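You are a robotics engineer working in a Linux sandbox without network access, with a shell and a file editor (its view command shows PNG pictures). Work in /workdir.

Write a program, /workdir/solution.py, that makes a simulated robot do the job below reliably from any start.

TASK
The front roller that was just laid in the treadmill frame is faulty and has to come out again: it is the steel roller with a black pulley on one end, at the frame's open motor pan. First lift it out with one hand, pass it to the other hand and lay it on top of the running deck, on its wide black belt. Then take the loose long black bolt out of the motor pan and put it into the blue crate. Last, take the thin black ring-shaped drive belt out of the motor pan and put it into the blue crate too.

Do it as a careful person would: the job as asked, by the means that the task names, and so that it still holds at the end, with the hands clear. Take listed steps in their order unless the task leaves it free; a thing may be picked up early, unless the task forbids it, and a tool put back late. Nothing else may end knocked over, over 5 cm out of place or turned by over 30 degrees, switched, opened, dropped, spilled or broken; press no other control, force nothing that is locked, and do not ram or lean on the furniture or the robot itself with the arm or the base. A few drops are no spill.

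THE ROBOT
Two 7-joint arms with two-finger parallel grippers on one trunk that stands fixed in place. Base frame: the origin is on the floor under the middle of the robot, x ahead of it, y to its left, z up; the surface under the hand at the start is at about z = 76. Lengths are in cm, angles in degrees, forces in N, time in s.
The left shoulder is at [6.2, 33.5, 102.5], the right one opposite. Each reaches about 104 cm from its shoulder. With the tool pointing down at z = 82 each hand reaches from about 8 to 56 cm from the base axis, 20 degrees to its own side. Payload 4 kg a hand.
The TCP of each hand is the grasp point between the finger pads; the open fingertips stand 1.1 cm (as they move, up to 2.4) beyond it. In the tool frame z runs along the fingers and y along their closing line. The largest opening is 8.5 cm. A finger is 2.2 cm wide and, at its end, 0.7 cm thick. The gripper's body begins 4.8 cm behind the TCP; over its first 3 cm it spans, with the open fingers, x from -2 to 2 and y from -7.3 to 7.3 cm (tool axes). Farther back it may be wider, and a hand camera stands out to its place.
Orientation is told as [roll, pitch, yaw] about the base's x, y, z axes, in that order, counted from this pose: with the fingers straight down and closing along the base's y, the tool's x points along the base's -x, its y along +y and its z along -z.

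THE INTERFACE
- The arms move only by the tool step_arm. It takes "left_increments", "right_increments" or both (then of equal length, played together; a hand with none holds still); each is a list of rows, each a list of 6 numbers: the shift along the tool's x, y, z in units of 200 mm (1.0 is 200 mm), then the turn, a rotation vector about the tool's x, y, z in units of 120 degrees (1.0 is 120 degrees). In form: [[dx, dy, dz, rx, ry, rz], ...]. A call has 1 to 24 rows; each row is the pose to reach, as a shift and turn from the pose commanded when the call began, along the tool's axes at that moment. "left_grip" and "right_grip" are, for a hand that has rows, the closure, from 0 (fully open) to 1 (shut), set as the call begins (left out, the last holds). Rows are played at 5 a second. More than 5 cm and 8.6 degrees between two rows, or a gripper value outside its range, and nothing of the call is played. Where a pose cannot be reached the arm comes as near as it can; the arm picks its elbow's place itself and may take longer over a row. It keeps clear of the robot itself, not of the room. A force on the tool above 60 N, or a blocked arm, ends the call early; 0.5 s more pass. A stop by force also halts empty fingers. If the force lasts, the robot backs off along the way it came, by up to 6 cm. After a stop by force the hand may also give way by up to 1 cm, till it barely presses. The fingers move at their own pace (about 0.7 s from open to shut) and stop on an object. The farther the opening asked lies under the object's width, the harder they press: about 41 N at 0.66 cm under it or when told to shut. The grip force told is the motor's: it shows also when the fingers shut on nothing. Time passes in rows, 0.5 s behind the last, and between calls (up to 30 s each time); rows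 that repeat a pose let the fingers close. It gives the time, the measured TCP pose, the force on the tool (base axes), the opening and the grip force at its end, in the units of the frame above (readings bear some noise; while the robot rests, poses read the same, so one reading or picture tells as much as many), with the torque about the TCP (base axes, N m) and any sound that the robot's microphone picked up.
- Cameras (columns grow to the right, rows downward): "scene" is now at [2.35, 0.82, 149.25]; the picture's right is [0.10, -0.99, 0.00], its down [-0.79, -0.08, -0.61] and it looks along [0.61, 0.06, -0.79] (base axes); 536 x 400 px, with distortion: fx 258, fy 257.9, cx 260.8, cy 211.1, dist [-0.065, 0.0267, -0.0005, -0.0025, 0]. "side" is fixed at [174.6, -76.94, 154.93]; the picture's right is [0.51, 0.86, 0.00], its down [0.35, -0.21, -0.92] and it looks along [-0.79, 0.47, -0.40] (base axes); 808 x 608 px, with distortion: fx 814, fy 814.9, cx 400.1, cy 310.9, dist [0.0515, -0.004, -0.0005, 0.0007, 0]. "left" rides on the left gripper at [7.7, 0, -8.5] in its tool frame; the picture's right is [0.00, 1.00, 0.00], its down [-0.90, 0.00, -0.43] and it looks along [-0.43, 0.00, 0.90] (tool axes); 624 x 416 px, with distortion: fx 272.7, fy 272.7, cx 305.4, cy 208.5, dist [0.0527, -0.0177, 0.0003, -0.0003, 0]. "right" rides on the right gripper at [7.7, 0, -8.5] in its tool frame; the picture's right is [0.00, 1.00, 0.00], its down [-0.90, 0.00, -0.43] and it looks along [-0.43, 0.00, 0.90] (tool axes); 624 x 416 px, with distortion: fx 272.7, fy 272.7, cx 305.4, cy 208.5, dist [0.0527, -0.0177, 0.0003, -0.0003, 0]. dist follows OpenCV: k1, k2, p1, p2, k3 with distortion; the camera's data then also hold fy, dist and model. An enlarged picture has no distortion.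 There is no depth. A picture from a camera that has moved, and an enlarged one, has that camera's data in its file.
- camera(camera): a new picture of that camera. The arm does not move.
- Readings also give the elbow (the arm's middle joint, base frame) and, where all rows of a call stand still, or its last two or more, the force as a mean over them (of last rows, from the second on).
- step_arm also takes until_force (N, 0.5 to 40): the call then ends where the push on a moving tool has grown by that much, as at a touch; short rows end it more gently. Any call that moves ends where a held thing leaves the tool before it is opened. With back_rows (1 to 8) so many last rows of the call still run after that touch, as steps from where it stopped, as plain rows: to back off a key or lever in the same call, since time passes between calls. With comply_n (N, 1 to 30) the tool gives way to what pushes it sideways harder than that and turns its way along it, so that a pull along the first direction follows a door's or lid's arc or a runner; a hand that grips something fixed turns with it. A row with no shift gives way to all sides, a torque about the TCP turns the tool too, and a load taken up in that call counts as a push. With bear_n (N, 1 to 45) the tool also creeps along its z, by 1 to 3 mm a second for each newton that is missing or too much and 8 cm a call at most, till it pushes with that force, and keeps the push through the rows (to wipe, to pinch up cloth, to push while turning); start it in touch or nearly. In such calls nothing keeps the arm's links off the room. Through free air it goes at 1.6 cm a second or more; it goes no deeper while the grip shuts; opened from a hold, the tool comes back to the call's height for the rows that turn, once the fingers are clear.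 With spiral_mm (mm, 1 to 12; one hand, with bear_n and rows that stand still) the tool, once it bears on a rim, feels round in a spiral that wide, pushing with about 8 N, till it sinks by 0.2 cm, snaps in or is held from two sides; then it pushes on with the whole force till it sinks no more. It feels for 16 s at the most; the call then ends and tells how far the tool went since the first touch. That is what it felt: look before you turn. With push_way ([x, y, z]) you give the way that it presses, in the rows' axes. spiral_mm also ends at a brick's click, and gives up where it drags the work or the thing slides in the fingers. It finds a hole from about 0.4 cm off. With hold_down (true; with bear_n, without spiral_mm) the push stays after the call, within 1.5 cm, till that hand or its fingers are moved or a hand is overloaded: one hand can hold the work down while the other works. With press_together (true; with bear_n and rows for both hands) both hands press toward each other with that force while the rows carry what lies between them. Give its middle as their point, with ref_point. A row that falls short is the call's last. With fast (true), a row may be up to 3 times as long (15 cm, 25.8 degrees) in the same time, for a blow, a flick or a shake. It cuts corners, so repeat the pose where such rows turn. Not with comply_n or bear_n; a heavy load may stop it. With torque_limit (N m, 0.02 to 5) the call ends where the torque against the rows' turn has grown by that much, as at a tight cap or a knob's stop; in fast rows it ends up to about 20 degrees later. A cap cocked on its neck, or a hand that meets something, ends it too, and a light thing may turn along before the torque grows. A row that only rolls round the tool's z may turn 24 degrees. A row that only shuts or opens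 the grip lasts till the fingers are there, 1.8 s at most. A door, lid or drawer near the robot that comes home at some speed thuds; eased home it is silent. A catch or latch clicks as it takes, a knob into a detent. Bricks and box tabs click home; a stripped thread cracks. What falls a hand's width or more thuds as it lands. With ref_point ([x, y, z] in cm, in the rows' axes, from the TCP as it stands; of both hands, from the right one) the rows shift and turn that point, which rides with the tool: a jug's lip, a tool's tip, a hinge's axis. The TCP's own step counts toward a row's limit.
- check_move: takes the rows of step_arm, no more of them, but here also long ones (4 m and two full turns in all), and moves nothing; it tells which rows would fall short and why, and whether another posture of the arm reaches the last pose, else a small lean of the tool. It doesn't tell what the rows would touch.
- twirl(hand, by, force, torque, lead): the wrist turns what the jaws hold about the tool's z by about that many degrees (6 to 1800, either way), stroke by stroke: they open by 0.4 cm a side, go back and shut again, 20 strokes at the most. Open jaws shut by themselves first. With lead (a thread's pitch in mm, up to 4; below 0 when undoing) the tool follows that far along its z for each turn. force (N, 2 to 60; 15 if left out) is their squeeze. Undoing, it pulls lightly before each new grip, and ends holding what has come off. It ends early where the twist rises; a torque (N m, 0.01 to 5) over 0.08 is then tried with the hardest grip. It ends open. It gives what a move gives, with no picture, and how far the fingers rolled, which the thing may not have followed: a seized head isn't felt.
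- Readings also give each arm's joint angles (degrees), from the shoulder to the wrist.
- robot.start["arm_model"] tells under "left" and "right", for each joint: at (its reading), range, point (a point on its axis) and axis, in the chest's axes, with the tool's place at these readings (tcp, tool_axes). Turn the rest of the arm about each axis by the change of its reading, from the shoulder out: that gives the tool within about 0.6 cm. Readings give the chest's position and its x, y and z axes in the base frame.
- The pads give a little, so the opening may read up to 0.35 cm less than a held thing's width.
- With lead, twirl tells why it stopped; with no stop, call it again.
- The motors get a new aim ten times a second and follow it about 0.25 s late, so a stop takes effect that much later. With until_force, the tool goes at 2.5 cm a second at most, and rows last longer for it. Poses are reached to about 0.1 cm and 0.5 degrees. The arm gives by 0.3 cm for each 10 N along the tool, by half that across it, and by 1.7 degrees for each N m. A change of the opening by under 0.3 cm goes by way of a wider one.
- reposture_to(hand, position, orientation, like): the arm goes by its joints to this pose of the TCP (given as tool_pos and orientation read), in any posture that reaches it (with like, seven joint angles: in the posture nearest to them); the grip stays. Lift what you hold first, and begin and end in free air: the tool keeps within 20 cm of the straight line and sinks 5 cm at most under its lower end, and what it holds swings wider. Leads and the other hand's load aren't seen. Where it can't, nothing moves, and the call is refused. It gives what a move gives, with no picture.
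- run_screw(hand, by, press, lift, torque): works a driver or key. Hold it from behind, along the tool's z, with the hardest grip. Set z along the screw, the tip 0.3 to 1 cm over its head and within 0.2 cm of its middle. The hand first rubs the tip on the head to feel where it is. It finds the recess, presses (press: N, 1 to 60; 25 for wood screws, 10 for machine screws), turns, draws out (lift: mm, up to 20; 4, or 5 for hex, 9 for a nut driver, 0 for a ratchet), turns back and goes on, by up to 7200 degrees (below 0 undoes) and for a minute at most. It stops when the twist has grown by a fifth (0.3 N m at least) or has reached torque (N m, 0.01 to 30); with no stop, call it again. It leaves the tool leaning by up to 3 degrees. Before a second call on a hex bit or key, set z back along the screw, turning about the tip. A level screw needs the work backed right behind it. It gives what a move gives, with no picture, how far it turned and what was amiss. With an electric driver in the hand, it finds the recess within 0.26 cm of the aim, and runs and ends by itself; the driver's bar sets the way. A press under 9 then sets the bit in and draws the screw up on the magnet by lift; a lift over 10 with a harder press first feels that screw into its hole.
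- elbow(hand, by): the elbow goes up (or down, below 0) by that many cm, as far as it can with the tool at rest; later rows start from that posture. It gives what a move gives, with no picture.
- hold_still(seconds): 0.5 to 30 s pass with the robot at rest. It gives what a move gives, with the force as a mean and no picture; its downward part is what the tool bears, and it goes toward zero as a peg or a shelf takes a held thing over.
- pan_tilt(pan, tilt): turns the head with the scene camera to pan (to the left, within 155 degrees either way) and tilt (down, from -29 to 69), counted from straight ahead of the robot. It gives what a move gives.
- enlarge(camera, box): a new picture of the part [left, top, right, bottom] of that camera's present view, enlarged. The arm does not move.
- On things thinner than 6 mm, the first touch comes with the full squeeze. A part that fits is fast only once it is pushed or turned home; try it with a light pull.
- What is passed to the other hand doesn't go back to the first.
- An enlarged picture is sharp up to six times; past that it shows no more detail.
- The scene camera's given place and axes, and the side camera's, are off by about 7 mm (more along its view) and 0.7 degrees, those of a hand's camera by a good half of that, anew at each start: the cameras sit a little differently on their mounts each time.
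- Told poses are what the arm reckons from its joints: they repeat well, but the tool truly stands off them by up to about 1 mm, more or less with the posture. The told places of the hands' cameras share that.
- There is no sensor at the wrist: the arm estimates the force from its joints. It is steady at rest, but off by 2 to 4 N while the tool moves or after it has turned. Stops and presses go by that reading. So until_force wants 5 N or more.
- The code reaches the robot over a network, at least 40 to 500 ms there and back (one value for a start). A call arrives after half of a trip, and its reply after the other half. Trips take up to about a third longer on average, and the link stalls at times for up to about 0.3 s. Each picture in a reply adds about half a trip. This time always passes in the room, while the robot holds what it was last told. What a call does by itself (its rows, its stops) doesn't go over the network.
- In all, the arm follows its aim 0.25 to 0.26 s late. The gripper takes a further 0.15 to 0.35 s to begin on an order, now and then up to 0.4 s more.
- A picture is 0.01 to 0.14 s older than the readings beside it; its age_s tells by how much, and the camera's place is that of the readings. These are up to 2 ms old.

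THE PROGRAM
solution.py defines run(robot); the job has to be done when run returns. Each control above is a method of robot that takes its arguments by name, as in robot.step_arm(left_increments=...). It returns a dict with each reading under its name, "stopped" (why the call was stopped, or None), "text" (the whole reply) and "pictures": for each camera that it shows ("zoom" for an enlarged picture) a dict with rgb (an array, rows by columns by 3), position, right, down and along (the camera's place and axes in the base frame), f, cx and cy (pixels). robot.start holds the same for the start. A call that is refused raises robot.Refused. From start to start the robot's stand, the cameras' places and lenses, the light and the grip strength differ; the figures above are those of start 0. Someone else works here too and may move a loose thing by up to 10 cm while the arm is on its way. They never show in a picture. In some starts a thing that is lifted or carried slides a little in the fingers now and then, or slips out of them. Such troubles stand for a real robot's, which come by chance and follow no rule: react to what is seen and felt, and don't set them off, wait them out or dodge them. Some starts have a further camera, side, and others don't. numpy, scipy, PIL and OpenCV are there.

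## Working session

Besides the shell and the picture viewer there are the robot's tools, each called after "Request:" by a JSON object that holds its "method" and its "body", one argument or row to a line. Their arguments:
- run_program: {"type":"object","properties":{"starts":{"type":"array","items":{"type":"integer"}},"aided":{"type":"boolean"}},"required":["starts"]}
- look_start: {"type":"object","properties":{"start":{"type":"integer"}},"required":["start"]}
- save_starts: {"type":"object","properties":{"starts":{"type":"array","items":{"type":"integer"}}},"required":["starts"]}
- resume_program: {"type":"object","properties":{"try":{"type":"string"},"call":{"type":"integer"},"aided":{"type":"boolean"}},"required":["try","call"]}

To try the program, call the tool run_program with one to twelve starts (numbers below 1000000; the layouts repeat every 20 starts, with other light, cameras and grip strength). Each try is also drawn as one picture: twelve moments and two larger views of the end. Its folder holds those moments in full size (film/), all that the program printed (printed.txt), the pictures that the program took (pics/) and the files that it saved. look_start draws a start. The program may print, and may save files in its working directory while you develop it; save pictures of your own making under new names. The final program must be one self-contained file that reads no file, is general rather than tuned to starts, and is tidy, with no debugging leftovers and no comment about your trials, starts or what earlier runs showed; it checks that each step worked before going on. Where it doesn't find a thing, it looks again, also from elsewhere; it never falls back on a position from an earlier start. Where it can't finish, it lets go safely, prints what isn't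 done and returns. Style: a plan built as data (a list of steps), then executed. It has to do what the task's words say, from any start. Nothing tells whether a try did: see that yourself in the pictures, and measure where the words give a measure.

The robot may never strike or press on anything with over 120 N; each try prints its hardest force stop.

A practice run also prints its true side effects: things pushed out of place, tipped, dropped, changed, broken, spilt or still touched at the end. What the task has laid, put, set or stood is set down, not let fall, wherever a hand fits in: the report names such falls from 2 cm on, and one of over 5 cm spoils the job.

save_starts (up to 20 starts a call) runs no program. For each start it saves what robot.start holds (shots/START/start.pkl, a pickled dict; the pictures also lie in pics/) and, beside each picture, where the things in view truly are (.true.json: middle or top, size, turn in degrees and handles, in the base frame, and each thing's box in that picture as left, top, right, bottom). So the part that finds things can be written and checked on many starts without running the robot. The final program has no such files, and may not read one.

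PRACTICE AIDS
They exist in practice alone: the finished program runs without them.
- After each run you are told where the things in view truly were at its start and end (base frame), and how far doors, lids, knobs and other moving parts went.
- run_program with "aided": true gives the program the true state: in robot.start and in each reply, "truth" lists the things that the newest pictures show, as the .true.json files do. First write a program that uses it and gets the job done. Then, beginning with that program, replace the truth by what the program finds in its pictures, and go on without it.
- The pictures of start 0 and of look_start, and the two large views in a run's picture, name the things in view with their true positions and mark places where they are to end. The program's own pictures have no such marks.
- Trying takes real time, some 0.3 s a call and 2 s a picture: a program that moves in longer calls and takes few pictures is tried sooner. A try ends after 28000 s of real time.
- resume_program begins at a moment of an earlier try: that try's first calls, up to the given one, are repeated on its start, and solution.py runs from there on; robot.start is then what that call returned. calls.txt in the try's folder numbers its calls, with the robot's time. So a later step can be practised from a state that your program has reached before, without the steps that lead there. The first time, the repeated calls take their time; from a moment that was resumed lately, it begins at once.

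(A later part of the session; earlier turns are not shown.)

```bash
cd /workdir && wc -l dev/main.py && sed -n 1,420p dev/main.py
```

```text
1010 dev/main.py
"""Take the front roller, the loose bolt and the drive belt out of a treadmill's motor pan.

The right hand lifts the roller out and passes it to the left hand, which lays it on the running
belt. The right hand then sets the bolt and the drive belt down in the blue crate. Things are found
by fitting their outlines to pictures from the hand cameras. Units are cm, degrees and N.
"""

from contextlib import suppress
from typing import Callable, NamedTuple

import cv2
import numpy as np
from scipy import ndimage
from scipy.spatial.transform import Rotation

# ---------------------------------------------------------------------------------- geometry

X, Y, UP = np.eye(3)
FINGERS_DOWN = np.diag([-1.0, 1.0, -1.0])


class Pose(NamedTuple):
    """A place, and three axes as the columns of a matrix."""

    at: np.ndarray
    axes: np.ndarray

    def point(self, local):
        return self.at + np.asarray(local, float) @ self.axes.T

    def local(self, points):
        return (points - self.at) @ self.axes

    def shifted(self, shift):
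        return Pose(self.at + shift, self.axes)

    def then(self, other):
        return Pose(self.point(other.at), self.axes @ other.axes)

    def inverse(self):
        return Pose(-self.at @ self.axes, self.axes.T)

    @property
    def heading(self):
        return np.degrees(np.arctan2(self.axes[1, 0], self.axes[0, 0]))


def turn(axis, degrees=1.0):
    return Rotation.from_rotvec(np.asarray(axis, float) * degrees, degrees=True).as_matrix()


def grid(xs, ys, zs=(0,)):
    """All points with these coordinates, in an array of len(xs) by len(ys) * len(zs) by 3."""
    return np.stack(np.meshgrid(xs, ys, zs, indexing="ij"), -1).reshape(len(xs), -1, 3).astype(float)


def across(path, tangents, offsets):
    """For each point of a level path, points at these distances to its left."""
    left = np.cross(UP, tangents)
    left /= np.linalg.norm(left, axis=-1, keepdims=True)
    return path[:, None] + left[..., None, :] * np.array(offsets)[:, None]


def across_line(start, end, count, offsets):
    start, end = np.r_[start, 0.0], np.r_[end, 0.0]
    return across(np.linspace(start, end, count), end - start, offsets)


def across_arc(centre, radii, degrees, offsets):
    cos, sin = np.cos(np.radians(degrees)), np.sin(np.radians(degrees))
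    path = np.r_[centre, 0.0] + np.outer(radii[0] * cos, X) + np.outer(radii[1] * sin, Y)
    return across(path, np.outer(-sin, X) + np.outer(cos, Y), offsets)


# ---------------------------------------------------------------------------------- pictures

CAMERA = Pose(np.array([7.7, 0.0, -8.5]),
              np.array([[0, 1, 0], [-0.9026, 0, -0.4305], [-0.4305, 0, 0.9026]]).T)
OPEN = 8.5


class View:
    """A hand camera's picture as log brightness and blueness, with the fingers blanked out."""

    def __init__(self, picture, mount_error=(0, 0, 0), gap=None):
        axes = np.array([picture[name] for name in ("right", "down", "along")], float).T
        self.camera = Pose(np.array(picture["position"], float) + axes @ mount_error, axes)
        self.focal = np.array([picture["f"], picture.get("fy", picture["f"])])
        self.middle = np.array([picture["cx"], picture["cy"]])
        self.distortion = picture.get("dist", np.zeros(5))
        rgb = cv2.GaussianBlur(picture["rgb"].astype(np.float32), (0, 0), 0.4 + picture["f"] / 800) + 6
        self.light = np.log(rgb.mean(2))
        self.blue = 2 * np.log(rgb[..., 2]) - np.log(rgb[..., 0])
        if gap is not None:
            self.blank_fingers(gap, mount_error)

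    def blank_fingers(self, gap, mount_error):
        tip = 1.3 if gap > OPEN - 0.5 else 2.5
        finger = grid([-1.3, 1.4], [gap / 2 - 0.1, gap / 2 + 1.6], [-4, tip])
        links = grid([-2, 2], [gap / 2 + 0.3, 8], [-7, -3.3])
        palm = grid([-2, 2.4], [0, 5], [-7, -4.7])
        for box in (finger, links, palm):
            for side in (-1, 1):
                self.blank(CAMERA.local(box.reshape(-1, 3) * [1, side, 1]) - mount_error)

    def blank(self, rays):
        """Leave out what lies behind the hull of points given in the camera's axes."""
        hidden = np.zeros(self.light.shape, np.uint8)
        cv2.fillConvexPoly(hidden, cv2.convexHull(self.pixels(rays).astype(np.int32)), 1)
        self.light[hidden > 0] = self.blue[hidden > 0] = np.nan

    def pixels(self, rays):
        """Where points given in the camera's axes show in the picture."""
        k1, k2, p1, p2, k3 = self.distortion
        xy = rays[..., :2] / np.maximum(rays[..., 2:], 0.5)
        r2 = np.minimum((xy ** 2).sum(-1, keepdims=True), 2.5)
        xy = xy * (1 + r2 * (k1 + r2 * (k2 + r2 * k3)) + 2 * xy @ [[p2], [p1]]) + r2 * [p2, p1]
        return (xy * self.focal + self.middle).astype(np.float32)

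    def sample(self, points, channel="light"):
        """The picture's values at points of the room; NaN where they are out of sight."""
        pixels = self.pixels(self.camera.local(points)).reshape(len(points), -1, 2)
        values = cv2.remap(getattr(self, channel), pixels, None, cv2.INTER_LINEAR, borderValue=np.nan)
        return values.reshape(points.shape[:-1])


def maximise(score, spread, rounds=16, count=400):
    """Cross-entropy search around zero; gives the best parameters and their score."""
    random = np.random.default_rng(0)
    mean, cover = np.zeros(len(spread)), np.diag(np.square(spread))
    best = mean
    for _ in range(rounds):
        tries = np.vstack([best, random.multivariate_normal(mean, cover, count)])
        scores = score(tries)
        elite = tries[np.argsort(-scores)[:count // 12]]
        best, mean, cover = elite[0], elite.mean(0), 0.3 * cover + 0.7 * np.cov(elite.T)
    return best, scores.max()


def camera_mount_error(picture):
    """How far a hand camera is off its told place, from the pale edges of its open fingers."""
    view = View(picture)
    inner, outer, heel = 4.37, 4.88, -2.65
    lengthwise, crosswise = np.linspace(heel + 0.2, 0.2, 8), np.linspace(inner + 0.1, outer - 0.1, 4)
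    error = np.zeros(3)
    for margin, spread in ((0.22, 0.6), (0.05, 0.12)):
        faces = []
        for inset in (margin, -margin):
            edges = np.hstack([grid([1.1], [inner + inset, outer - inset], lengthwise),
                               grid([1.1], crosswise, [heel + 1.5 * inset])])
            faces.append(CAMERA.local(np.hstack([edges, edges * [1, -1, 1]])) - error)

        def score(tries):
            pale, dark = (view.sample(view.camera.point(face - tries[:, None])) for face in faces)
            return brighter(pale.T, dark.T, 1.0)

        error = error + maximise(score, [spread] * 3, count=1000)[0]
    return error


# ---------------------------------------------------------------------------------- shapes

class Shape(NamedTuple):
    """Probe points in a thing's own axes, and how to score what a picture shows at them."""

    probes: tuple
    judge: Callable
    cell: float
    channel: str = "light"


def brighter(light, dark, scale=0.3):
    """From -1 to 1: how consistently, along the first axis, one lot of samples beats the other."""
    return np.nan_to_num(np.tanh((light - dark) / scale), copy=False).mean(0)


def differing(one, other, scale=0.3):
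    return brighter(np.abs(one - other), 0, scale)


def judge_rim(cuts):
    outside, outer_edge, inner_edge, inside = cuts.swapaxes(0, 1)
    even_top = 1 - 0.5 * differing(outer_edge, inner_edge, 0.6)
    return even_top * (0.65 * brighter(inner_edge, inside, 0.5) + 0.35 * brighter(outer_edge, outside, 0.5))


def judge_tube(cuts):
    beside_a, flank_a, shine_a, shine_b, flank_b, beside_b = cuts.swapaxes(0, 1)
    shine = brighter(np.minimum(shine_a - flank_a, shine_b - flank_b), 0, 0.8)
    outline = brighter(beside_a, flank_a) + brighter(beside_b, flank_b)
    return 0.8 * shine + 0.1 * outline


def judge_roller(tube, ends, pulley, stubs):
    return (0.5 * judge_tube(tube) + 0.25 * brighter(ends[:, 0], ends[:, 1], 1.2)
            + 0.1 * dark_line(pulley) + 0.15 * brighter(stubs[:, 0], stubs[:, 1], 0.8))


def dark_line(cuts):
    beside_a, edge_a, edge_b, beside_b = cuts.swapaxes(0, 1)
    beside = (2 * np.minimum(beside_a, beside_b) + beside_a + beside_b) / 4
    return brighter(beside, np.maximum(edge_a, edge_b), 0.5)


def judge_bolt(shank, past_tip, past_head, tip, head):
    """A dark line that, unlike the pan's ribs, has a head and goes on past neither end."""
    core = shank[:, 1:3].mean((0, 1))
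    stops = np.minimum(brighter(past_tip.min(1), core, 0.5), brighter(past_head.min(1), core, 0.5))
    tip_edge = brighter(tip[:, 1], np.maximum(tip[:, 0], core), 0.5)
    head_edges = np.minimum(differing(head[:, 0], head[:, 1]), differing(head[:, 2], head[:, 3]))
    return 0.5 * dark_line(shank) + 0.25 * stops + 0.1 * tip_edge + 0.15 * head_edges


def judge_ring(cuts, next_cuts):
    """Whatever lies behind it, the picture changes across the ring more than along it."""
    radial = np.abs(np.diff(cuts, axis=1)).mean(1)
    tangential = np.abs(cuts - next_cuts).mean(1)
    return np.nan_to_num((radial - tangential) / (radial + tangential + 0.06)).mean(0)


# The frame's origin is on top of its rim, in the middle of the pan; y runs toward the deck.
FRAME_HALF_WIDTH, FRAME_FRONT, FRAME_CORNER, FRAME_RIM = 22.2, -14.0, 11.0, 2.1
PAN_DEPTH, DECK_MIDDLE, BELT_HALF_WIDTH = 3.2, (8.0, 58.0, 2.7), 17.0
# The crate's origin is in the middle of its opening; x runs along its length.
CRATE_HALF, CRATE_RIMS, CRATE_DEPTH = np.array([20.0, 15.0]), np.array([2.3, 1.2]), 9.3
# The roller's x runs toward its pulley, the bolt's toward its head.
TUBE_RADIUS, PULLEY_RADIUS = 2.15, 3.5
RING_RADII = (5.1, 4.85)


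def rim_cuts(width, margin):
    return [-margin, margin, width - margin, width + margin]


def line_cuts(half_width, margin):
    return np.array(rim_cuts(2 * half_width, margin)) - half_width


def frame_shape(margin):
    cuts = rim_cuts(FRAME_RIM, margin)
    bend = FRAME_HALF_WIDTH - FRAME_CORNER, FRAME_FRONT + FRAME_CORNER
    half = np.vstack([across_line((1, FRAME_FRONT), (bend[0], FRAME_FRONT), 5, cuts),
                      across_arc(bend, [FRAME_CORNER] * 2, np.linspace(-80, -10, 8), cuts),
                      across_line((FRAME_HALF_WIDTH, bend[1]), (FRAME_HALF_WIDTH, 5), 4, cuts)])
    return Shape((np.vstack([half, half * [-1, 1, 1]]),), judge_rim, margin, "blue")


def crate_shape(margin):
    x, y = CRATE_HALF
    half = np.vstack([across_line((x, 2 - y), (x, y - 2), 9, rim_cuts(CRATE_RIMS[0], margin)),
                      across_line((x - 3, y), (3 - x, y), 11, rim_cuts(CRATE_RIMS[1], margin))])
    return Shape((np.vstack([half, -half]),), judge_rim, margin, "blue")


def tube_cuts(places, margin):
    """The steel mirrors the bright room along its top and the dark bench along its flanks."""
    half = np.array([[0, TUBE_RADIUS + margin, 0], [0, 1.7 + margin, 0.4], [0, 1.5 - margin, 1.1]])
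    return np.outer(places, X)[:, None] + np.vstack([half, half[::-1] * [1, -1, 1]])


def roller_shape(margin):
    tube = tube_cuts(np.linspace(-17, 14, 16), margin)
    ends = np.vstack([grid([end - step, end + step], [-0.8, 0.8], [1.9]).swapaxes(0, 1)
                      for end, step in ((16.1, 0.3 + margin), (-18.6, -0.3 - margin))])
    pulley = grid([16.7, 17.2, 17.7], line_cuts(PULLEY_RADIUS, 0.3 + margin))
    stubs = np.vstack([grid([-19.9, 20], [0, side], [0.5]) for side in (-1.2, 1.2)])
    return Shape((tube, ends, pulley, stubs), judge_roller, margin)


def pulley_end_shape(margin, origin):
    """The end of the roller that a hand on its middle leaves in sight, from another origin."""
    probes = tuple(group[group[:, 0, 0] > 4] - origin for group in roller_shape(margin).probes)
    return Shape(probes, judge_roller, margin)


def bolt_shape(margin):
    shank = grid(np.linspace(-2.6, 2, 10), line_cuts(0.3, margin))
    past_ends = [grid(end * np.array([3.5, 3.9, 4.3]), np.linspace(-0.5, 0.5, 5)) for end in (-1, 1)]
    tip = grid([margin - 2.9, -3.05 - margin], [-0.08, 0.08]).swapaxes(0, 1)
    head = grid([2.5, 2.7, 2.9], line_cuts(0.64, margin))
    return Shape((shank, *past_ends, tip, head), judge_bolt, margin)


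def running_belt_shape(margin):
    return Shape((grid(np.linspace(-24, 24, 13), line_cuts(BELT_HALF_WIDTH, margin)),), dark_line, margin)


def ring_shape(margin):
    angles, cuts = np.arange(0, 360, 32 * margin), np.linspace(-2.4, 2.4, 5) * margin
    probes = tuple(across_arc((0, 0), RING_RADII, angles + ahead, cuts) for ahead in (0, 14 * margin))
    return Shape(probes, judge_ring, margin)


def scan(shape, views, centre, reach, heights, headings, keep=1):
    """Try a shape lying level all over an area; gives its best places that are well apart."""
    fine = shape.cell / 2
    border = int(max(np.linalg.norm(probes, axis=-1).max() for probes in shape.probes) / fine) + 2
    rows, columns = (2 * int(np.ceil(half / fine)) for half in reach)
    plane = grid(*((np.arange(size + 2 * border) - size / 2 - border) * fine for size in (rows, columns)))
    plane[..., :2] += centre[:2]
    places = plane[border:border + rows:2, border:border + columns:2]
    best = np.full(places.shape[:2], -np.inf)
    choice = np.zeros(best.shape + (2,))
    for height in heights:
        maps = [view.sample(plane + height * UP, shape.channel) for view in views]
        windows = [np.lib.stride_tricks.sliding_window_view(m, (rows, columns))[:, :, ::2, ::2] for m in maps]
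        for heading in headings:
            cells = [np.rint(probes @ turn(UP, heading).T / fine).astype(int) + border for probes in shape.probes]
            score = sum(ndimage.maximum_filter(shape.judge(*(window[c[..., 0], c[..., 1]] for c in cells)), 2)
                        for window in windows)
            choice[score > best] = height, heading
            best = np.maximum(best, score)
    found = []
    while len(found) < keep and np.isfinite(best.max()):
        peak = np.unravel_index(best.argmax(), best.shape)
        found.append(Pose(places[peak] + choice[peak][0] * UP, turn(UP, choice[peak][1])))
        best[np.linalg.norm(places - places[peak], axis=-1) < 2.5] = -np.inf
    return found


def refine(shape, views, pose, shifts, turns):
    """Shift and turn a pose about its own axes till the shape fits best; gives it and its score."""

    def score(tries):
        axes = pose.axes @ turn(tries[:, 3:])
        at = pose.point(tries[:, :3])
        points = [np.einsum("nij,abj->abni", axes, probes, optimize=True) + at for probes in shape.probes]
        return np.mean([shape.judge(*(view.sample(p, shape.channel) for p in points)) for view in views], 0)

    change, fit = maximise(score, np.r_[shifts, turns])
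    return pose.then(Pose(change[:3], turn(change[3:]))), fit


def best_first(fits):
    return sorted(fits, key=lambda fit: -fit[1])


def both_ways(pose, offset):
    """A long thing's pose, and the same turned end for end about a point on its axis."""
    return pose, pose.then(Pose(2 * offset * X, turn(UP, 180)))


def fit_roller(views, guess):
    rough, _ = refine(roller_shape(0.5), views, guess, [1, 0.5, 1.5], [0, 4, 2])
    return refine(roller_shape(0.2), views, rough, [0.4, 0.3, 0.5], [0, 2, 1])


def fit_bolt(views, guess):
    rough = [refine(bolt_shape(0.2), views, pose, [0.4, 0.25, 0.5], [0, 8, 4]) for pose in both_ways(guess, -0.35)]
    return best_first(refine(bolt_shape(0.12), views, pose, [0.15, 0.1, 0.3], [0, 4, 2]) for pose, _ in rough)[0]


def fit_ring(views, guess):
    rough, _ = refine(ring_shape(0.25), views, guess, [0.4, 0.4, 0.7], [6, 6, 60])
    return refine(ring_shape(0.15), views, rough, [0.15, 0.15, 0.3], [3, 3, 40])


def fit_crate(views, guess):
    rough, _ = refine(crate_shape(0.5), views, guess, [1, 1, 0.7], [0, 0, 3])
    return refine(crate_shape(0.3), views, rough, [0.3, 0.3, 0.5], [0, 0, 1])


def still_there(shape, view, pose, play, least_fit):
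    """Whether a new picture shows a thing where it was, within some play along its x and y."""
    seen, fit = refine(shape, [view], pose, np.r_[play, 0] * 0.6, [0, 0, 1])
    return fit > least_fit and np.all(np.abs(pose.local(seen.at)[:2]) < play)


def outside_frame(frame, points):
    """How far points lie outside the frame's rim as seen from above; below zero in the pan."""
    local = frame.local(points)
    past_bend = np.stack([np.abs(local[..., 0]) - FRAME_HALF_WIDTH, FRAME_FRONT - local[..., 1]], -1) + FRAME_CORNER
    return np.linalg.norm(past_bend.clip(0), axis=-1) + np.minimum(past_bend.max(-1), 0) - FRAME_CORNER


def frame_height(frame, points):
    """How high the pan and its wall stand under points, with a berth for the switch on the outside."""
    return np.interp(outside_frame(frame, points), [-5.5, -FRAME_RIM, 2, 2.1], [-PAN_DEPTH, 0, 0, -20])


def inside_crate(crate, points):
    """How far points lie inside the crate's walls as seen from above."""
    return (CRATE_HALF - CRATE_RIMS - np.abs(crate.local(points)[..., :2])).min(-1)


# ---------------------------------------------------------------------------------- arms

class Trouble(Exception):
    """A step did not work out."""


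SHOULDERS = {"left": np.array([6.2, 33.5, 102.5]), "right": np.array([6.2, -33.5, 102.5])}
WRIST, WRIST_REACH, LOADED_REACH = -31 * UP, 70.0, 63.0
EASY_POSTURE = [0, 15, 0, 75, 0, 65, 0]
FINGERTIP, PALM = 2.35, 4.8
MOST_ROWS = 24


def facing(heading, slant=0.0):
    """Tool axes with the camera's side toward a heading, the fingers slanted that way from straight down."""
    return turn(UP, heading) @ turn(Y, -slant) @ np.diag([1.0, -1.0, -1.0])


def lean_toward(direction):
    """The rotation vector that takes straight down to a direction."""
    axis = np.cross(-UP, direction)
    length = np.linalg.norm(axis)
    return axis / max(length, 1e-9) * np.degrees(np.arctan2(length, -direction[2]))


def coordinates(tool):
    """Place, lean and heading; blending these never winds the wrist through its stop."""
    lean = lean_toward(tool.axes[:, 2])
    return np.r_[tool.at, lean[:2], Pose(tool.at, turn(-lean) @ tool.axes).heading]


def overreach(hand, tool):
    return np.maximum(np.linalg.norm(tool.point(WRIST) - SHOULDERS[hand], axis=-1) - WRIST_REACH, 0)
```

```bash
cd /workdir && sed -n 420,740p dev/main.py
```

```text
def overload(hand, tool):
    """How much farther out a hand is than its shoulder can bear it with the roller."""
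    return max(np.linalg.norm((tool.point(WRIST / 2) - SHOULDERS[hand])[:2]) - LOADED_REACH, 0)


def vantage(hand, target, offset, heading=0.0):
    """A tool pose in reach whose camera looks at a target from about that offset, past the fingertips."""
    camera = target + offset
    for _ in range(30):
        axes = turn(lean_toward(target - camera)) @ facing(heading, 15)
        tool = Pose(camera - axes @ CAMERA.at, axes)
        if not overreach(hand, tool):
            break
        camera = camera + (SHOULDERS[hand] - camera) * [0.02, 0.02, 0]
    return tool


class Arms:
    """The robot's controls in terms of tool poses, with its newest readings."""

    def __init__(self, robot):
        self.robot, self.readings = robot, robot.start
        self.lenses = {hand: View(robot.start["pictures"][hand]) for hand in SHOULDERS}
        self.mount_errors = {}

    def pose(self, hand):
        turned = Rotation.from_euler("xyz", self.readings[f"{hand}_orientation"], degrees=True).as_matrix()
        return Pose(np.array(self.readings[f"{hand}_tool_pos"], float), turned @ FINGERS_DOWN)

    def gap(self, hand):
        return self.readings[f"{hand}_finger_gap"]

    def wait(self, seconds):
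        self.readings = self.robot.hold_still(seconds=seconds)

    def reposture(self, hand, goal):
        angles = Rotation.from_matrix(goal.axes @ FINGERS_DOWN).as_euler("xyz", degrees=True)
        self.readings = self.robot.reposture_to(hand=hand, position=goal.at.tolist(),
                                                orientation=angles.tolist(), like=EASY_POSTURE)

    def play(self, hand, goal, pace, gap=None, **options):
        """Go smoothly toward a pose at some cm a row; gives why the arm stopped early, if it did."""
        start = coordinates(self.pose(hand))
        way = coordinates(goal) - start
        count = int(max(np.linalg.norm(way[:3]), np.linalg.norm(way[3:]) / 1.5) / pace) + 1
        share = np.linspace(0, 1, count + 1)
        path = [Pose(c[:3], turn([c[3], c[4], 0]) @ facing(c[5]))
                for c in start + np.outer(share ** 2 * (3 - 2 * share), way)]
        if gap is not None:
            options[f"{hand}_grip"] = float(np.clip(1 - gap / OPEN, 0, 1))
        for first in range(0, count, MOST_ROWS):
            steps = [path[first].inverse().then(pose) for pose in path[first + 1:first + 1 + MOST_ROWS]]
            options[f"{hand}_increments"] = [
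                np.r_[step.at / 20, Rotation.from_matrix(step.axes).as_rotvec(degrees=True) / 120].tolist()
                for step in steps]
            self.readings = self.robot.step_arm(**options)
            if self.readings["stopped"]:
                break
        return self.readings["stopped"]

    def move(self, hand, goal, pace=3.0, gap=None, tolerance=1.5):
        stopped = self.play(hand, goal, pace, gap)
        if stopped or np.linalg.norm(self.pose(hand).at - goal.at) > tolerance:
            raise Trouble(f"the {hand} hand fell short of its aim: {stopped or 'not reached'}")

    def feel(self, hand, goal, pace=0.3, force=7):
        """Go toward a pose till something resists; gives how far short of it the tool is, or 0."""
        stopped = self.play(hand, goal, pace, until_force=force)
        return np.linalg.norm(self.pose(hand).at - goal.at) if stopped else 0.0

    def set_gap(self, hand, gap):
        self.play(hand, self.pose(hand), 1.0, gap)

    def calibrate(self, hand):
        self.mount_errors[hand] = camera_mount_error(self.robot.camera(camera=hand)["pictures"][hand])

    def look(self, hand, target=None, reach=None):
        """A picture from a hand's camera, enlarged to a reach in x and y around a target if one is given."""
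        if reach is None:
            picture = self.robot.camera(camera=hand)["pictures"][hand]
        else:
            lens = self.lenses[hand]
            corners = target + grid([-reach[0], reach[0]], [-reach[1], reach[1]]).reshape(-1, 3)
            pixels = lens.pixels(self.pose(hand).then(CAMERA).local(corners)).clip(0, lens.light.shape[::-1])
            box = np.r_[pixels.min(0), pixels.max(0)].astype(int).tolist()
            picture = self.robot.enlarge(camera=hand, box=box)["pictures"]["zoom"]
        return View(picture, self.mount_errors[hand], self.gap(hand))


# ---------------------------------------------------------------------------------- the job's state

class Thing(NamedTuple):
    """Something to move; the small parts also tell how to find them and where to pinch them."""

    name: str
    held_gaps: tuple
    shape: Callable = None
    fit: Callable = None
    good_fit: float = 0.0
    headings: range = range(1)
    outline: np.ndarray = None
    pinches: tuple = ()


RING_OUTLINE = across_arc((0, 0), RING_RADII, np.arange(0, 360, 10), [0])[:, 0]
ROLLER = Thing("roller", (3.6, 4.7))
BOLT = Thing("bolt", (0.15, 1.5), bolt_shape, fit_bolt, 0.55, range(0, 360, 8), np.outer([-3, 3], X),
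             tuple(Pose(x * X, np.eye(3)) for x in np.linspace(-1.5, 0.9, 7)))
RING = Thing("drive belt", (0.15, 1.5), ring_shape, fit_ring, 0.38, range(0, 180, 60), RING_OUTLINE,
             tuple(Pose(point, turn(UP, 90 + 10 * k)) for k, point in enumerate(RING_OUTLINE)))


class Job:
    """What the robot knows so far."""

    def __init__(self, robot):
        self.arms = Arms(robot)
        self.frame = self.belt = self.crate = None
        self.grasps = {}
        self.last_seen = {}
        self.stowed = {}
        self.set_down = set()
        self.missed_pinches = []
        self.setbacks = 0

    def holds(self, hand):
        if hand not in self.grasps:
            return False
        narrowest, widest = self.grasps[hand][0].held_gaps
        return narrowest < self.arms.gap(hand) < widest

    def check_hold(self, hand):
        if not self.holds(hand):
            raise Trouble(f"it is not in the {hand} fingers, whose gap is {self.arms.gap(hand)} cm")

    def note_grasp(self, hand, thing, pose):
        """Remember the tool's pose in the axes of the thing that it holds."""
        self.grasps[hand] = thing, pose.inverse().then(self.arms.pose(hand))

    def held_pose(self, hand):
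        return self.arms.pose(hand).then(self.grasps[hand][1].inverse())

    def tool_for(self, hand, pose):
        """The tool pose that gives the held thing this pose."""
        return pose.then(self.grasps[hand][1])

    def grip(self, hand, thing, pose):
        self.arms.set_gap(hand, 0)
        self.note_grasp(hand, thing, pose)
        self.check_hold(hand)

    def let_go(self, hand):
        if hand in self.grasps:
            self.last_seen[self.grasps[hand][0].name] = self.held_pose(hand)
            del self.grasps[hand]
        self.arms.set_gap(hand, self.arms.gap(hand) + 2)

    def at_height(self, pose, height):
        """A pose moved straight up or down to a height over the frame's rim."""
        return pose.shifted((self.frame.at[2] + height - pose.at[2]) * UP)

    def rise(self, hand, height):
        tool = self.arms.pose(hand)
        if self.frame is not None and tool.at[2] < self.frame.at[2] + height:
            self.arms.move(hand, self.at_height(tool, height), pace=1.5, tolerance=4)

    def views(self, hand, target, height, offsets, reach=None, heading=0.0):
        """Pictures of a target from a height over the frame, at these level offsets from it."""
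        views = []
        for offset in offsets:
            tool = vantage(hand, target, np.r_[offset[:2], self.frame.at[2] + height - target[2]], heading)
            self.arms.move(hand, tool, gap=None if hand in self.grasps else OPEN, tolerance=6)
            views.append(self.arms.look(hand, target, reach))
        return views

    def around(self, radius, count=3):
        """Level offsets all round; they turn after each setback, so that a new look is from elsewhere."""
        return [radius * turn(UP, 90 + 47 * self.setbacks + 360 * k / count) @ X for k in range(count)]


# ---------------------------------------------------------------------------------- looking round

BENCH_VIEW = np.array([-4.0, 0.0, 46.0])


def ahead_of(hand):
    """A point at working height in the middle of a hand's reach."""
    return SHOULDERS[hand] * [1, 0.85, 1] + [55, 0, -12]


def get_ready(job, hand):
    job.arms.reposture(hand, vantage(hand, ahead_of(hand), BENCH_VIEW))
    job.arms.set_gap(hand, OPEN)
    job.arms.calibrate(hand)


def stand_clear(job, hand):
    job.rise(hand, 15)
    job.arms.move(hand, vantage(hand, ahead_of(hand), BENCH_VIEW), gap=OPEN, tolerance=6)


def find_frame(job):
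    for shift in ((0, 0, 0), (0, 22, 0), (0, -22, 0), (-15, 0, 0), (15, 0, 0)):
        target, views = ahead_of("right") + shift, []
        for offset in job.around(8, 2):
            job.arms.move("right", vantage("right", target, BENCH_VIEW + offset), tolerance=6)
            views.append(job.arms.look("right"))
        guess = scan(frame_shape(0.8), views, target, (22, 28), target[2] + np.arange(-6, 9, 3), range(-24, 25, 6))[0]
        rough, _ = refine(frame_shape(0.6), views, guess, [1, 1, 2], [0, 0, 3])
        frame, fit = refine(frame_shape(0.3), views, rough, [0.5, 0.5, 1], [0, 0, 1])
        if fit > 0.3:
            job.frame = frame
            return
    raise Trouble("the treadmill's motor pan is not to be seen")


def find_running_belt(job):
    middle = job.frame.point(DECK_MIDDLE)
    views = job.views("left", middle, 52, [offset - 16 * X for offset in job.around(5, 1)])
    headings = job.frame.heading + np.arange(70, 111, 3)
    guess = scan(running_belt_shape(2.2), views, middle, (22, 1), [middle[2]], headings)[0]
    job.belt, fit = refine(running_belt_shape(2.2), views, guess, [0, 1, 0], [0, 0, 2])
    if fit < 0.35:
        raise Trouble("the running belt is not to be seen")


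def blank_frame(job, view):
    points = job.frame.point(grid(np.arange(-24, 25), np.arange(-16, 25)).reshape(-1, 3))
    view.blank(view.camera.local(points[outside_frame(job.frame, points) < 1.2]))
    return view


def find_crate(job):
    job.rise("right", 8)
    places = [job.frame.point([x, FRAME_FRONT - out, -4]) for x, out in ((-3, 12), (-3, 28), (-18, 12), (14, 12))]
    for place in places:
        views = [blank_frame(job, view) for view in job.views("right", place, 40, job.around(7, 2))]
        heights = job.frame.at[2] + np.array([-5.2, -3.6])
        guesses = scan(crate_shape(0.6), views, place, (20, 20), heights, range(-90, 90, 5), keep=3)
        crate, fit = best_first(fit_crate(views, guess) for guess in guesses)[0]
        if fit > 0.22:
            job.crate = crate
            return
    raise Trouble("the blue crate is not to be seen")


# ---------------------------------------------------------------------------------- the roller

# Each hand slants along the tube toward the roller's centre of mass, so that the roller's weight
# braces it against the palm and even a weak grip cannot let it swing. Both fit on it at once.
ROLLER_GRASPS = {"right": Pose(-1.6 * X, facing(0, 46)), "left": Pose(4.2 * X, facing(180, 46))}
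CARRY_HEIGHT = 7.0
RESTING_PITCH = -2.3


def find_roller(job, hand):
    """Look where the roller was last, then over pan and deck, with the picture's long side along it."""
    places = [job.belt.then(Pose(along * X, np.eye(3))) for along in (-28, -5)]
    if hand == "right":
        places = [job.frame, places[0]]
    if ROLLER.name in job.last_seen:
        places.insert(0, job.at_height(job.last_seen[ROLLER.name], 3))
    for place in places:
        crosswise = (place.heading + 150) % 180 - 60
        views = job.views(hand, place.at, 36, job.around(10), heading=crosswise)
        heights = job.frame.at[2] + np.array([0, 2.5, 5])
        guesses = scan(roller_shape(0.6), views, place.at, (15, 15), heights, range(0, 360, 4), keep=2)
        fits = [fit_roller(views, pose) for guess in guesses for pose in both_ways(guess, -1.3)]
        # The pulley props its end up, which helps to tell the two ends apart.
        roller, fit = max(fits, key=lambda fit: fit[1] + 0.5 * fit[0].axes[2, 0])
        if fit > 0.36:
            job.last_seen[ROLLER.name] = roller
            return roller
    raise Trouble("the roller is not to be seen")


def lies_on_belt(job, roller):
    ends = job.belt.local(roller.point(np.outer([-19, 18], X)))
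    return bool(np.all(np.abs(ends - [0, 0, 3]) < [48, BELT_HALF_WIDTH - 1.5, 3]))


def spot_over_belt(job, hands, alongs):
    """A pose for the roller along the running belt, as near to its middle as these hands can hold it."""
    places = grid(alongs, np.arange(-11, 12), [CARRY_HEIGHT]).reshape(-1, 3)

    def cost(spot):
        along, aside, _ = job.belt.local(spot.at)
        tools = {hand: spot.then(ROLLER_GRASPS[hand]).shifted(4 * UP) for hand in hands}
        strain = sum(overreach(hand, tool) + overload(hand, tool) for hand, tool in tools.items())
        return 0.02 * along ** 2 + 0.3 * aside ** 2 + 20 * strain

    return min((Pose(job.belt.point(place), job.belt.axes) for place in places), key=cost)


def lift_roller(job, hand):
    if job.holds(hand):
        return
    arms = job.arms
    roller = find_roller(job, hand)
    if hand == "left" and lies_on_belt(job, roller):
        if ROLLER.name not in job.set_down:
            print("The roller fell onto the running belt; it was not set down.")
        return
    grasp = roller.then(ROLLER_GRASPS[hand])
    arms.move(hand, grasp.shifted(6.5 * UP), gap=5.8)
    if not still_there(roller_shape(0.3), arms.look(hand), roller, (2.5, 0.7), 0.2):
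        raise Trouble("the roller is no longer where it was seen")
    if arms.feel(hand, grasp.shifted(1.5 * UP), pace=0.5):
        raise Trouble("the fingers met something on their way round the roller")
    arms.set_gap(hand, 4.8)
    if arms.feel(hand, grasp.shifted(-1.5 * UP), pace=0.25) > 2.7:
        raise Trouble("the hand does not come down on the roller")
    job.grip(hand, ROLLER, roller.shifted(arms.pose(hand).at - grasp.at))
    lifted = job.at_height(job.held_pose(hand), DECK_MIDDLE[2] + CARRY_HEIGHT)
    stuck = arms.feel(hand, job.tool_for(hand, lifted), pace=0.6, force=35)
    job.check_hold(hand)
    if stuck:
        raise Trouble("the roller does not come free")
```

```bash
cd /workdir && sed -n 740,1030p dev/main.py
```

```text
def see_roller_in_hand(job):
    """The left camera checks how the roller sits in the right hand: it may have slid, or tipped about the palm."""
    expected = job.held_pose("right")
    views = job.views("left", expected.point(8 * X), 41, [expected.axes @ [9, aside, 0] for aside in (15, -3)])
    palm = (job.grasps["right"][1].at[0] - PALM) * X
    pivot = expected.shifted(expected.axes @ palm)
    rough, _ = refine(pulley_end_shape(0.5, palm), views, pivot, [1.5, 0.2, 0], [0, 4, 0])
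    seen, fit = refine(pulley_end_shape(0.2, palm), views, rough, [0.4, 0.1, 0], [0, 1.5, 0.5])
    if fit < 0.3:
        raise Trouble("the roller is not to be seen in the right hand")
    change = pivot.inverse().then(seen)
    tipped = turn(Y, -np.degrees(np.arcsin(change.axes[2, 0])))
    job.note_grasp("right", ROLLER, pivot.then(Pose(change.at * X - tipped @ palm, tipped)))


def offer_roller(job):
    """The right hand brings the roller low over the running belt, and the left hand grips it too."""
    arms = job.arms
    spot = spot_over_belt(job, ROLLER_GRASPS, np.arange(-36, -10))
    arms.move("right", job.tool_for("right", spot), pace=2)
    see_roller_in_hand(job)
    arms.move("right", job.tool_for("right", spot), pace=1)
    job.check_hold("right")
    roller = job.held_pose("right")
    slid = max(job.grasps["right"][1].at[0] - ROLLER_GRASPS["right"].at[0], 0)
    grasp = roller.then(ROLLER_GRASPS["left"].shifted(slid * X))
    arms.move("left", grasp.shifted(roller.axes @ [9, 0, 10]), tolerance=4)
    arms.move("left", grasp.shifted(roller.axes @ [1.5, 0, 5]), pace=1.5, gap=7)
    if arms.feel("left", grasp, pace=0.4) > 1:
        raise Trouble("the left hand met something on its way round the roller")
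    job.grip("left", ROLLER, roller)


def release_roller(job):
    """The right hand lets go and backs away from the left."""
    job.let_go("right")
    tool = job.arms.pose("right")
    job.arms.move("right", tool.shifted(4 * UP - 8 * tool.axes[:, 2]), pace=1.5, tolerance=4)
    stand_clear(job, "right")


def lay_roller(job):
    """The left hand lowers the roller till the running belt bears its weight, and lets go."""
    if "left" not in job.grasps:
        return
    job.check_hold("left")
    spot = spot_over_belt(job, ["left"], np.arange(-22, 1)).then(Pose(np.zeros(3), turn(Y, RESTING_PITCH)))
    job.arms.move("left", job.tool_for("left", spot), pace=1.5)
    touched = job.arms.feel("left", job.tool_for("left", spot.shifted(-CARRY_HEIGHT * UP)), force=13)
    job.check_hold("left")
    if not touched:
        raise Trouble("nothing took the roller's weight")
    job.let_go("left")
    job.set_down.add(ROLLER.name)
    job.rise("left", 15)


def check_roller(job):
    roller = find_roller(job, "left")
    stand_clear(job, "left")
    if not lies_on_belt(job, roller):
        raise Trouble("the roller does not lie on the running belt")


# ---------------------------------------------------------------------------------- bolt and drive belt

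PINCH_GAP = 2.6
HAND_OUTLINE = np.vstack([grid([-3, 3], [-7.3, 7.3]), grid([-5.5, 11], [-3, 3])]).reshape(-1, 3)


def sightings(part, views, place, reach, keep):
    """Where a part may lie on or a little over the floor around a place, the likeliest first."""
    heights = place[2] + np.array([0.5, 1.7])
    guesses = scan(part.shape(0.25), views, place, reach, heights, part.headings, keep)
    return best_first(part.fit(views, guess) for guess in guesses)


def lies_in_crate(job, pose):
    return pose.at[2] < job.crate.at[2] - 3 and inside_crate(job.crate, pose.at) > 0


def find_part(job, part):
    """Search the pan, then the crate, and look closely at what may be the part; gives it and the close views."""
    areas = [(job.frame.point([0, -1, -PAN_DEPTH]), (19, 11)), (job.crate.point([0, 0, -CRATE_DEPTH]), (19, 15))]
    close_reach = [np.abs(part.outline).max() + 3] * 2
    for place, reach in areas:
        views = job.views("right", place, 28, job.around(8), reach, heading=80)
        for guess, rough_fit in sightings(part, views, place, reach, keep=3 + job.setbacks):
            if rough_fit > 0.6 * part.good_fit:
                close = job.views("right", guess.at, 21, job.around(7), close_reach, heading=60)
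                pose, fit = part.fit(close, guess)
                if fit > part.good_fit:
                    return pose, close
    raise Trouble(f"the {part.name} is not to be seen")


def choose_pinch(job, part, pose, views):
    """The upright tool pose on a part where the fingers have the most room beside it."""
    footprint = grid(np.linspace(-1.8, 1.8, 25), np.linspace(0.75, PINCH_GAP / 2 + 1.1, 12))

    def cost(tool):
        height = tool.at[2] - job.frame.at[2]
        patches = np.array([tool.point(footprint * [1, side, 1]) for side in (-1, 1)])
        edges = [np.hypot(*np.gradient(view.sample(patch))) for view in views for patch in patches]
        clutter = np.mean(np.nan_to_num(np.minimum(edges, 0.3), nan=0.08) ** 2) * np.interp(height, [-0.5, 1], [1, 0.2])
        in_wall = max(frame_height(job.frame, patches).max() + 0.6 - height, 0)
        missed = sum(np.linalg.norm(tool.at - place) < 0.4 * np.abs(part.outline).max() for place in job.missed_pinches)
        return (200 * clutter + 3 * in_wall + 2 * missed + overreach("right", tool.shifted(8 * UP))
                + (tool.heading / 140) ** 4 + 0.3 * np.linalg.norm(tool.at - pose.at))

    pinches = [pose.then(pinch) for pinch in part.pinches]
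    return min((Pose(pinch.at, facing(pinch.heading + flip)) for pinch in pinches for flip in (0, 180)), key=cost)


def clear_height(job, part):
    """How high the upright hand has to be for the fingertips and the held part to pass over the frame."""
    return max(job.grasps["right"][1].local(part.outline)[:, 2].max(), FINGERTIP) + 3.5


def take_part(job, part):
    if job.holds("right"):
        return
    arms = job.arms
    pose, views = find_part(job, part)
    job.last_seen[part.name] = pose
    if lies_in_crate(job, pose):
        if part.name not in job.set_down:
            print(f"The {part.name} fell into the crate; it was not set down.")
        return
    pinch = choose_pinch(job, part, pose, views)
    top = max(pose.point(part.outline)[:, 2].max() - job.frame.at[2], 0)
    arms.move("right", job.at_height(pinch, top + 7), gap=PINCH_GAP)
    if not still_there(part.shape(0.2), arms.look("right", pose.at, (6, 6)), pose, (1.0, 0.8), 0.25):
        raise Trouble(f"the {part.name} is no longer where it was seen")
    arms.feel("right", pinch.shifted((FINGERTIP - 1.2) * UP))
    arms.set_gap("right", 0)
    job.note_grasp("right", part, pose)
    if not job.holds("right") or arms.feel("right", arms.pose("right").shifted(1.5 * UP), force=15):
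        job.missed_pinches.append(pinch.at)
        job.let_go("right")
        raise Trouble(f"the {part.name} does not come up with the fingers")
    job.rise("right", clear_height(job, part))
    job.check_hold("right")


def spot_in_crate(job, part):
    """The upright tool pose on the crate's floor that keeps hand and part best clear of walls and frame."""
    held = job.grasps["right"][1].inverse()
    outline = np.vstack([HAND_OUTLINE, held.point(part.outline)])
    places = job.crate.point(grid(np.arange(-15, 16), np.arange(-12, 12.1, 0.5), [FINGERTIP - CRATE_DEPTH]))
    places = places.reshape(-1, 3)
    options = []
    for heading in range(-120, 121, 10):
        tools = Pose(places, facing(heading))
        points = places[:, None] + outline @ tools.axes.T
        room = np.minimum(inside_crate(job.crate, points), outside_frame(job.frame, points) - 1.5).min(1)
        merit = room - overreach("right", job.at_height(Pose(places[0], tools.axes), 6).shifted(places - places[0]))
        for other in job.stowed.values():
            merit -= 0.2 * np.maximum(11 - np.linalg.norm(tools.point(held.at) - other.at, axis=1), 0)
        merit -= 0.01 * np.linalg.norm(places - job.crate.at, axis=1) + 0.002 * abs(heading)
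        options.append((Pose(places[merit.argmax()], tools.axes), merit.max()))
    return best_first(options)[0][0]


def stow_part(job, part):
    if "right" not in job.grasps:
        return
    arms = job.arms
    spot = spot_in_crate(job, part)
    arms.move("right", job.at_height(spot, clear_height(job, part)), pace=2.5)
    job.check_hold("right")
    if not still_there(crate_shape(0.4), blank_frame(job, arms.look("right")), job.crate, (3, 1.5), 0.1):
        raise Trouble("the crate is no longer where it was seen")
    blocked = arms.feel("right", spot.shifted(2 * UP), pace=1)
    job.check_hold("right")
    if blocked:
        raise Trouble("the hand met something on its way down into the crate")
    arms.feel("right", spot.shifted(-2.5 * UP))
    arms.move("right", arms.pose("right").shifted(0.3 * UP))
    job.let_go("right")
    job.set_down.add(part.name)
    job.rise("right", 8)


def check_part(job, part):
    place = np.r_[job.last_seen[part.name].at[:2], job.crate.at[2] - CRATE_DEPTH]
    views = job.views("right", place, 21, job.around(4, 2), (11, 11))
    pose, fit = sightings(part, views, place, (7, 7), keep=2)[0]
    if fit < 0.8 * part.good_fit or not lies_in_crate(job, pose):
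        raise Trouble(f"the {part.name} is not to be seen where it was set down")
    job.stowed[part.name] = pose


# ---------------------------------------------------------------------------------- the plan

class Step(NamedTuple):
    """One step of the plan; if it fails, work goes on from that many steps back."""

    aim: str
    action: Callable
    arguments: tuple = ()
    back: int = 0


def make_plan():
    plan = [
        Step("get the left arm ready", get_ready, ("left",)),
        Step("get the right arm ready", get_ready, ("right",)),
        Step("find the motor pan", find_frame),
        Step("find the running belt", find_running_belt),
        Step("lift the roller out with the right hand", lift_roller, ("right",)),
        Step("pass the roller to the left hand", offer_roller, back=1),
        Step("take the right hand off the roller", release_roller),
        Step("have the roller in the left hand", lift_roller, ("left",)),
        Step("lay the roller on the running belt", lay_roller, back=1),
        Step("see the roller on the running belt", check_roller, back=2),
    ]
    for part in (BOLT, RING):
        plan += [
            Step(f"find the crate for the {part.name}", find_crate),
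            Step(f"take the {part.name} out of the motor pan", take_part, (part,)),
            Step(f"set the {part.name} down in the crate", stow_part, (part,), back=2),
            Step(f"see the {part.name} in the crate", check_part, (part,), back=3),
        ]
    return plan + [Step("take the hands clear", stand_clear, ("right",))]


def recover(job):
    """After a setback, free and raise each hand that holds nothing."""
    job.setbacks += 1
    job.arms.wait(1)
    for hand in SHOULDERS:
        if not job.holds(hand):
            job.let_go(hand)
            job.rise(hand, 15)


def give_up(job):
    """Set down whatever is still held, right where it is, and raise the hands."""
    for hand in SHOULDERS:
        if job.holds(hand) and len(job.grasps) == 1:
            job.arms.feel(hand, job.at_height(job.arms.pose(hand), -16), pace=0.5, force=12)
        job.let_go(hand)
        job.rise(hand, 20)


MOST_FAILURES = 6


def run(robot):
    job, plan = Job(robot), make_plan()
    failures = [0] * len(plan)
    index = 0
    while index < len(plan) and max(failures) < MOST_FAILURES:
        step = plan[index]
        try:
            step.action(job, *step.arguments)
            index += 1
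        except (Trouble, robot.Refused) as trouble:
            print(f"Could not {step.aim}: {trouble}")
            failures[index] += 1
            index -= step.back
            with suppress(Trouble, robot.Refused):
                recover(job)
    if index == len(plan):
        print("Done: the roller lies on the running belt; the bolt and the drive belt are in the crate.")
        return
    with suppress(Trouble, robot.Refused):
        give_up(job)
    print("Not done: " + "; ".join(step.aim for step in plan[index:]) + ".")
```

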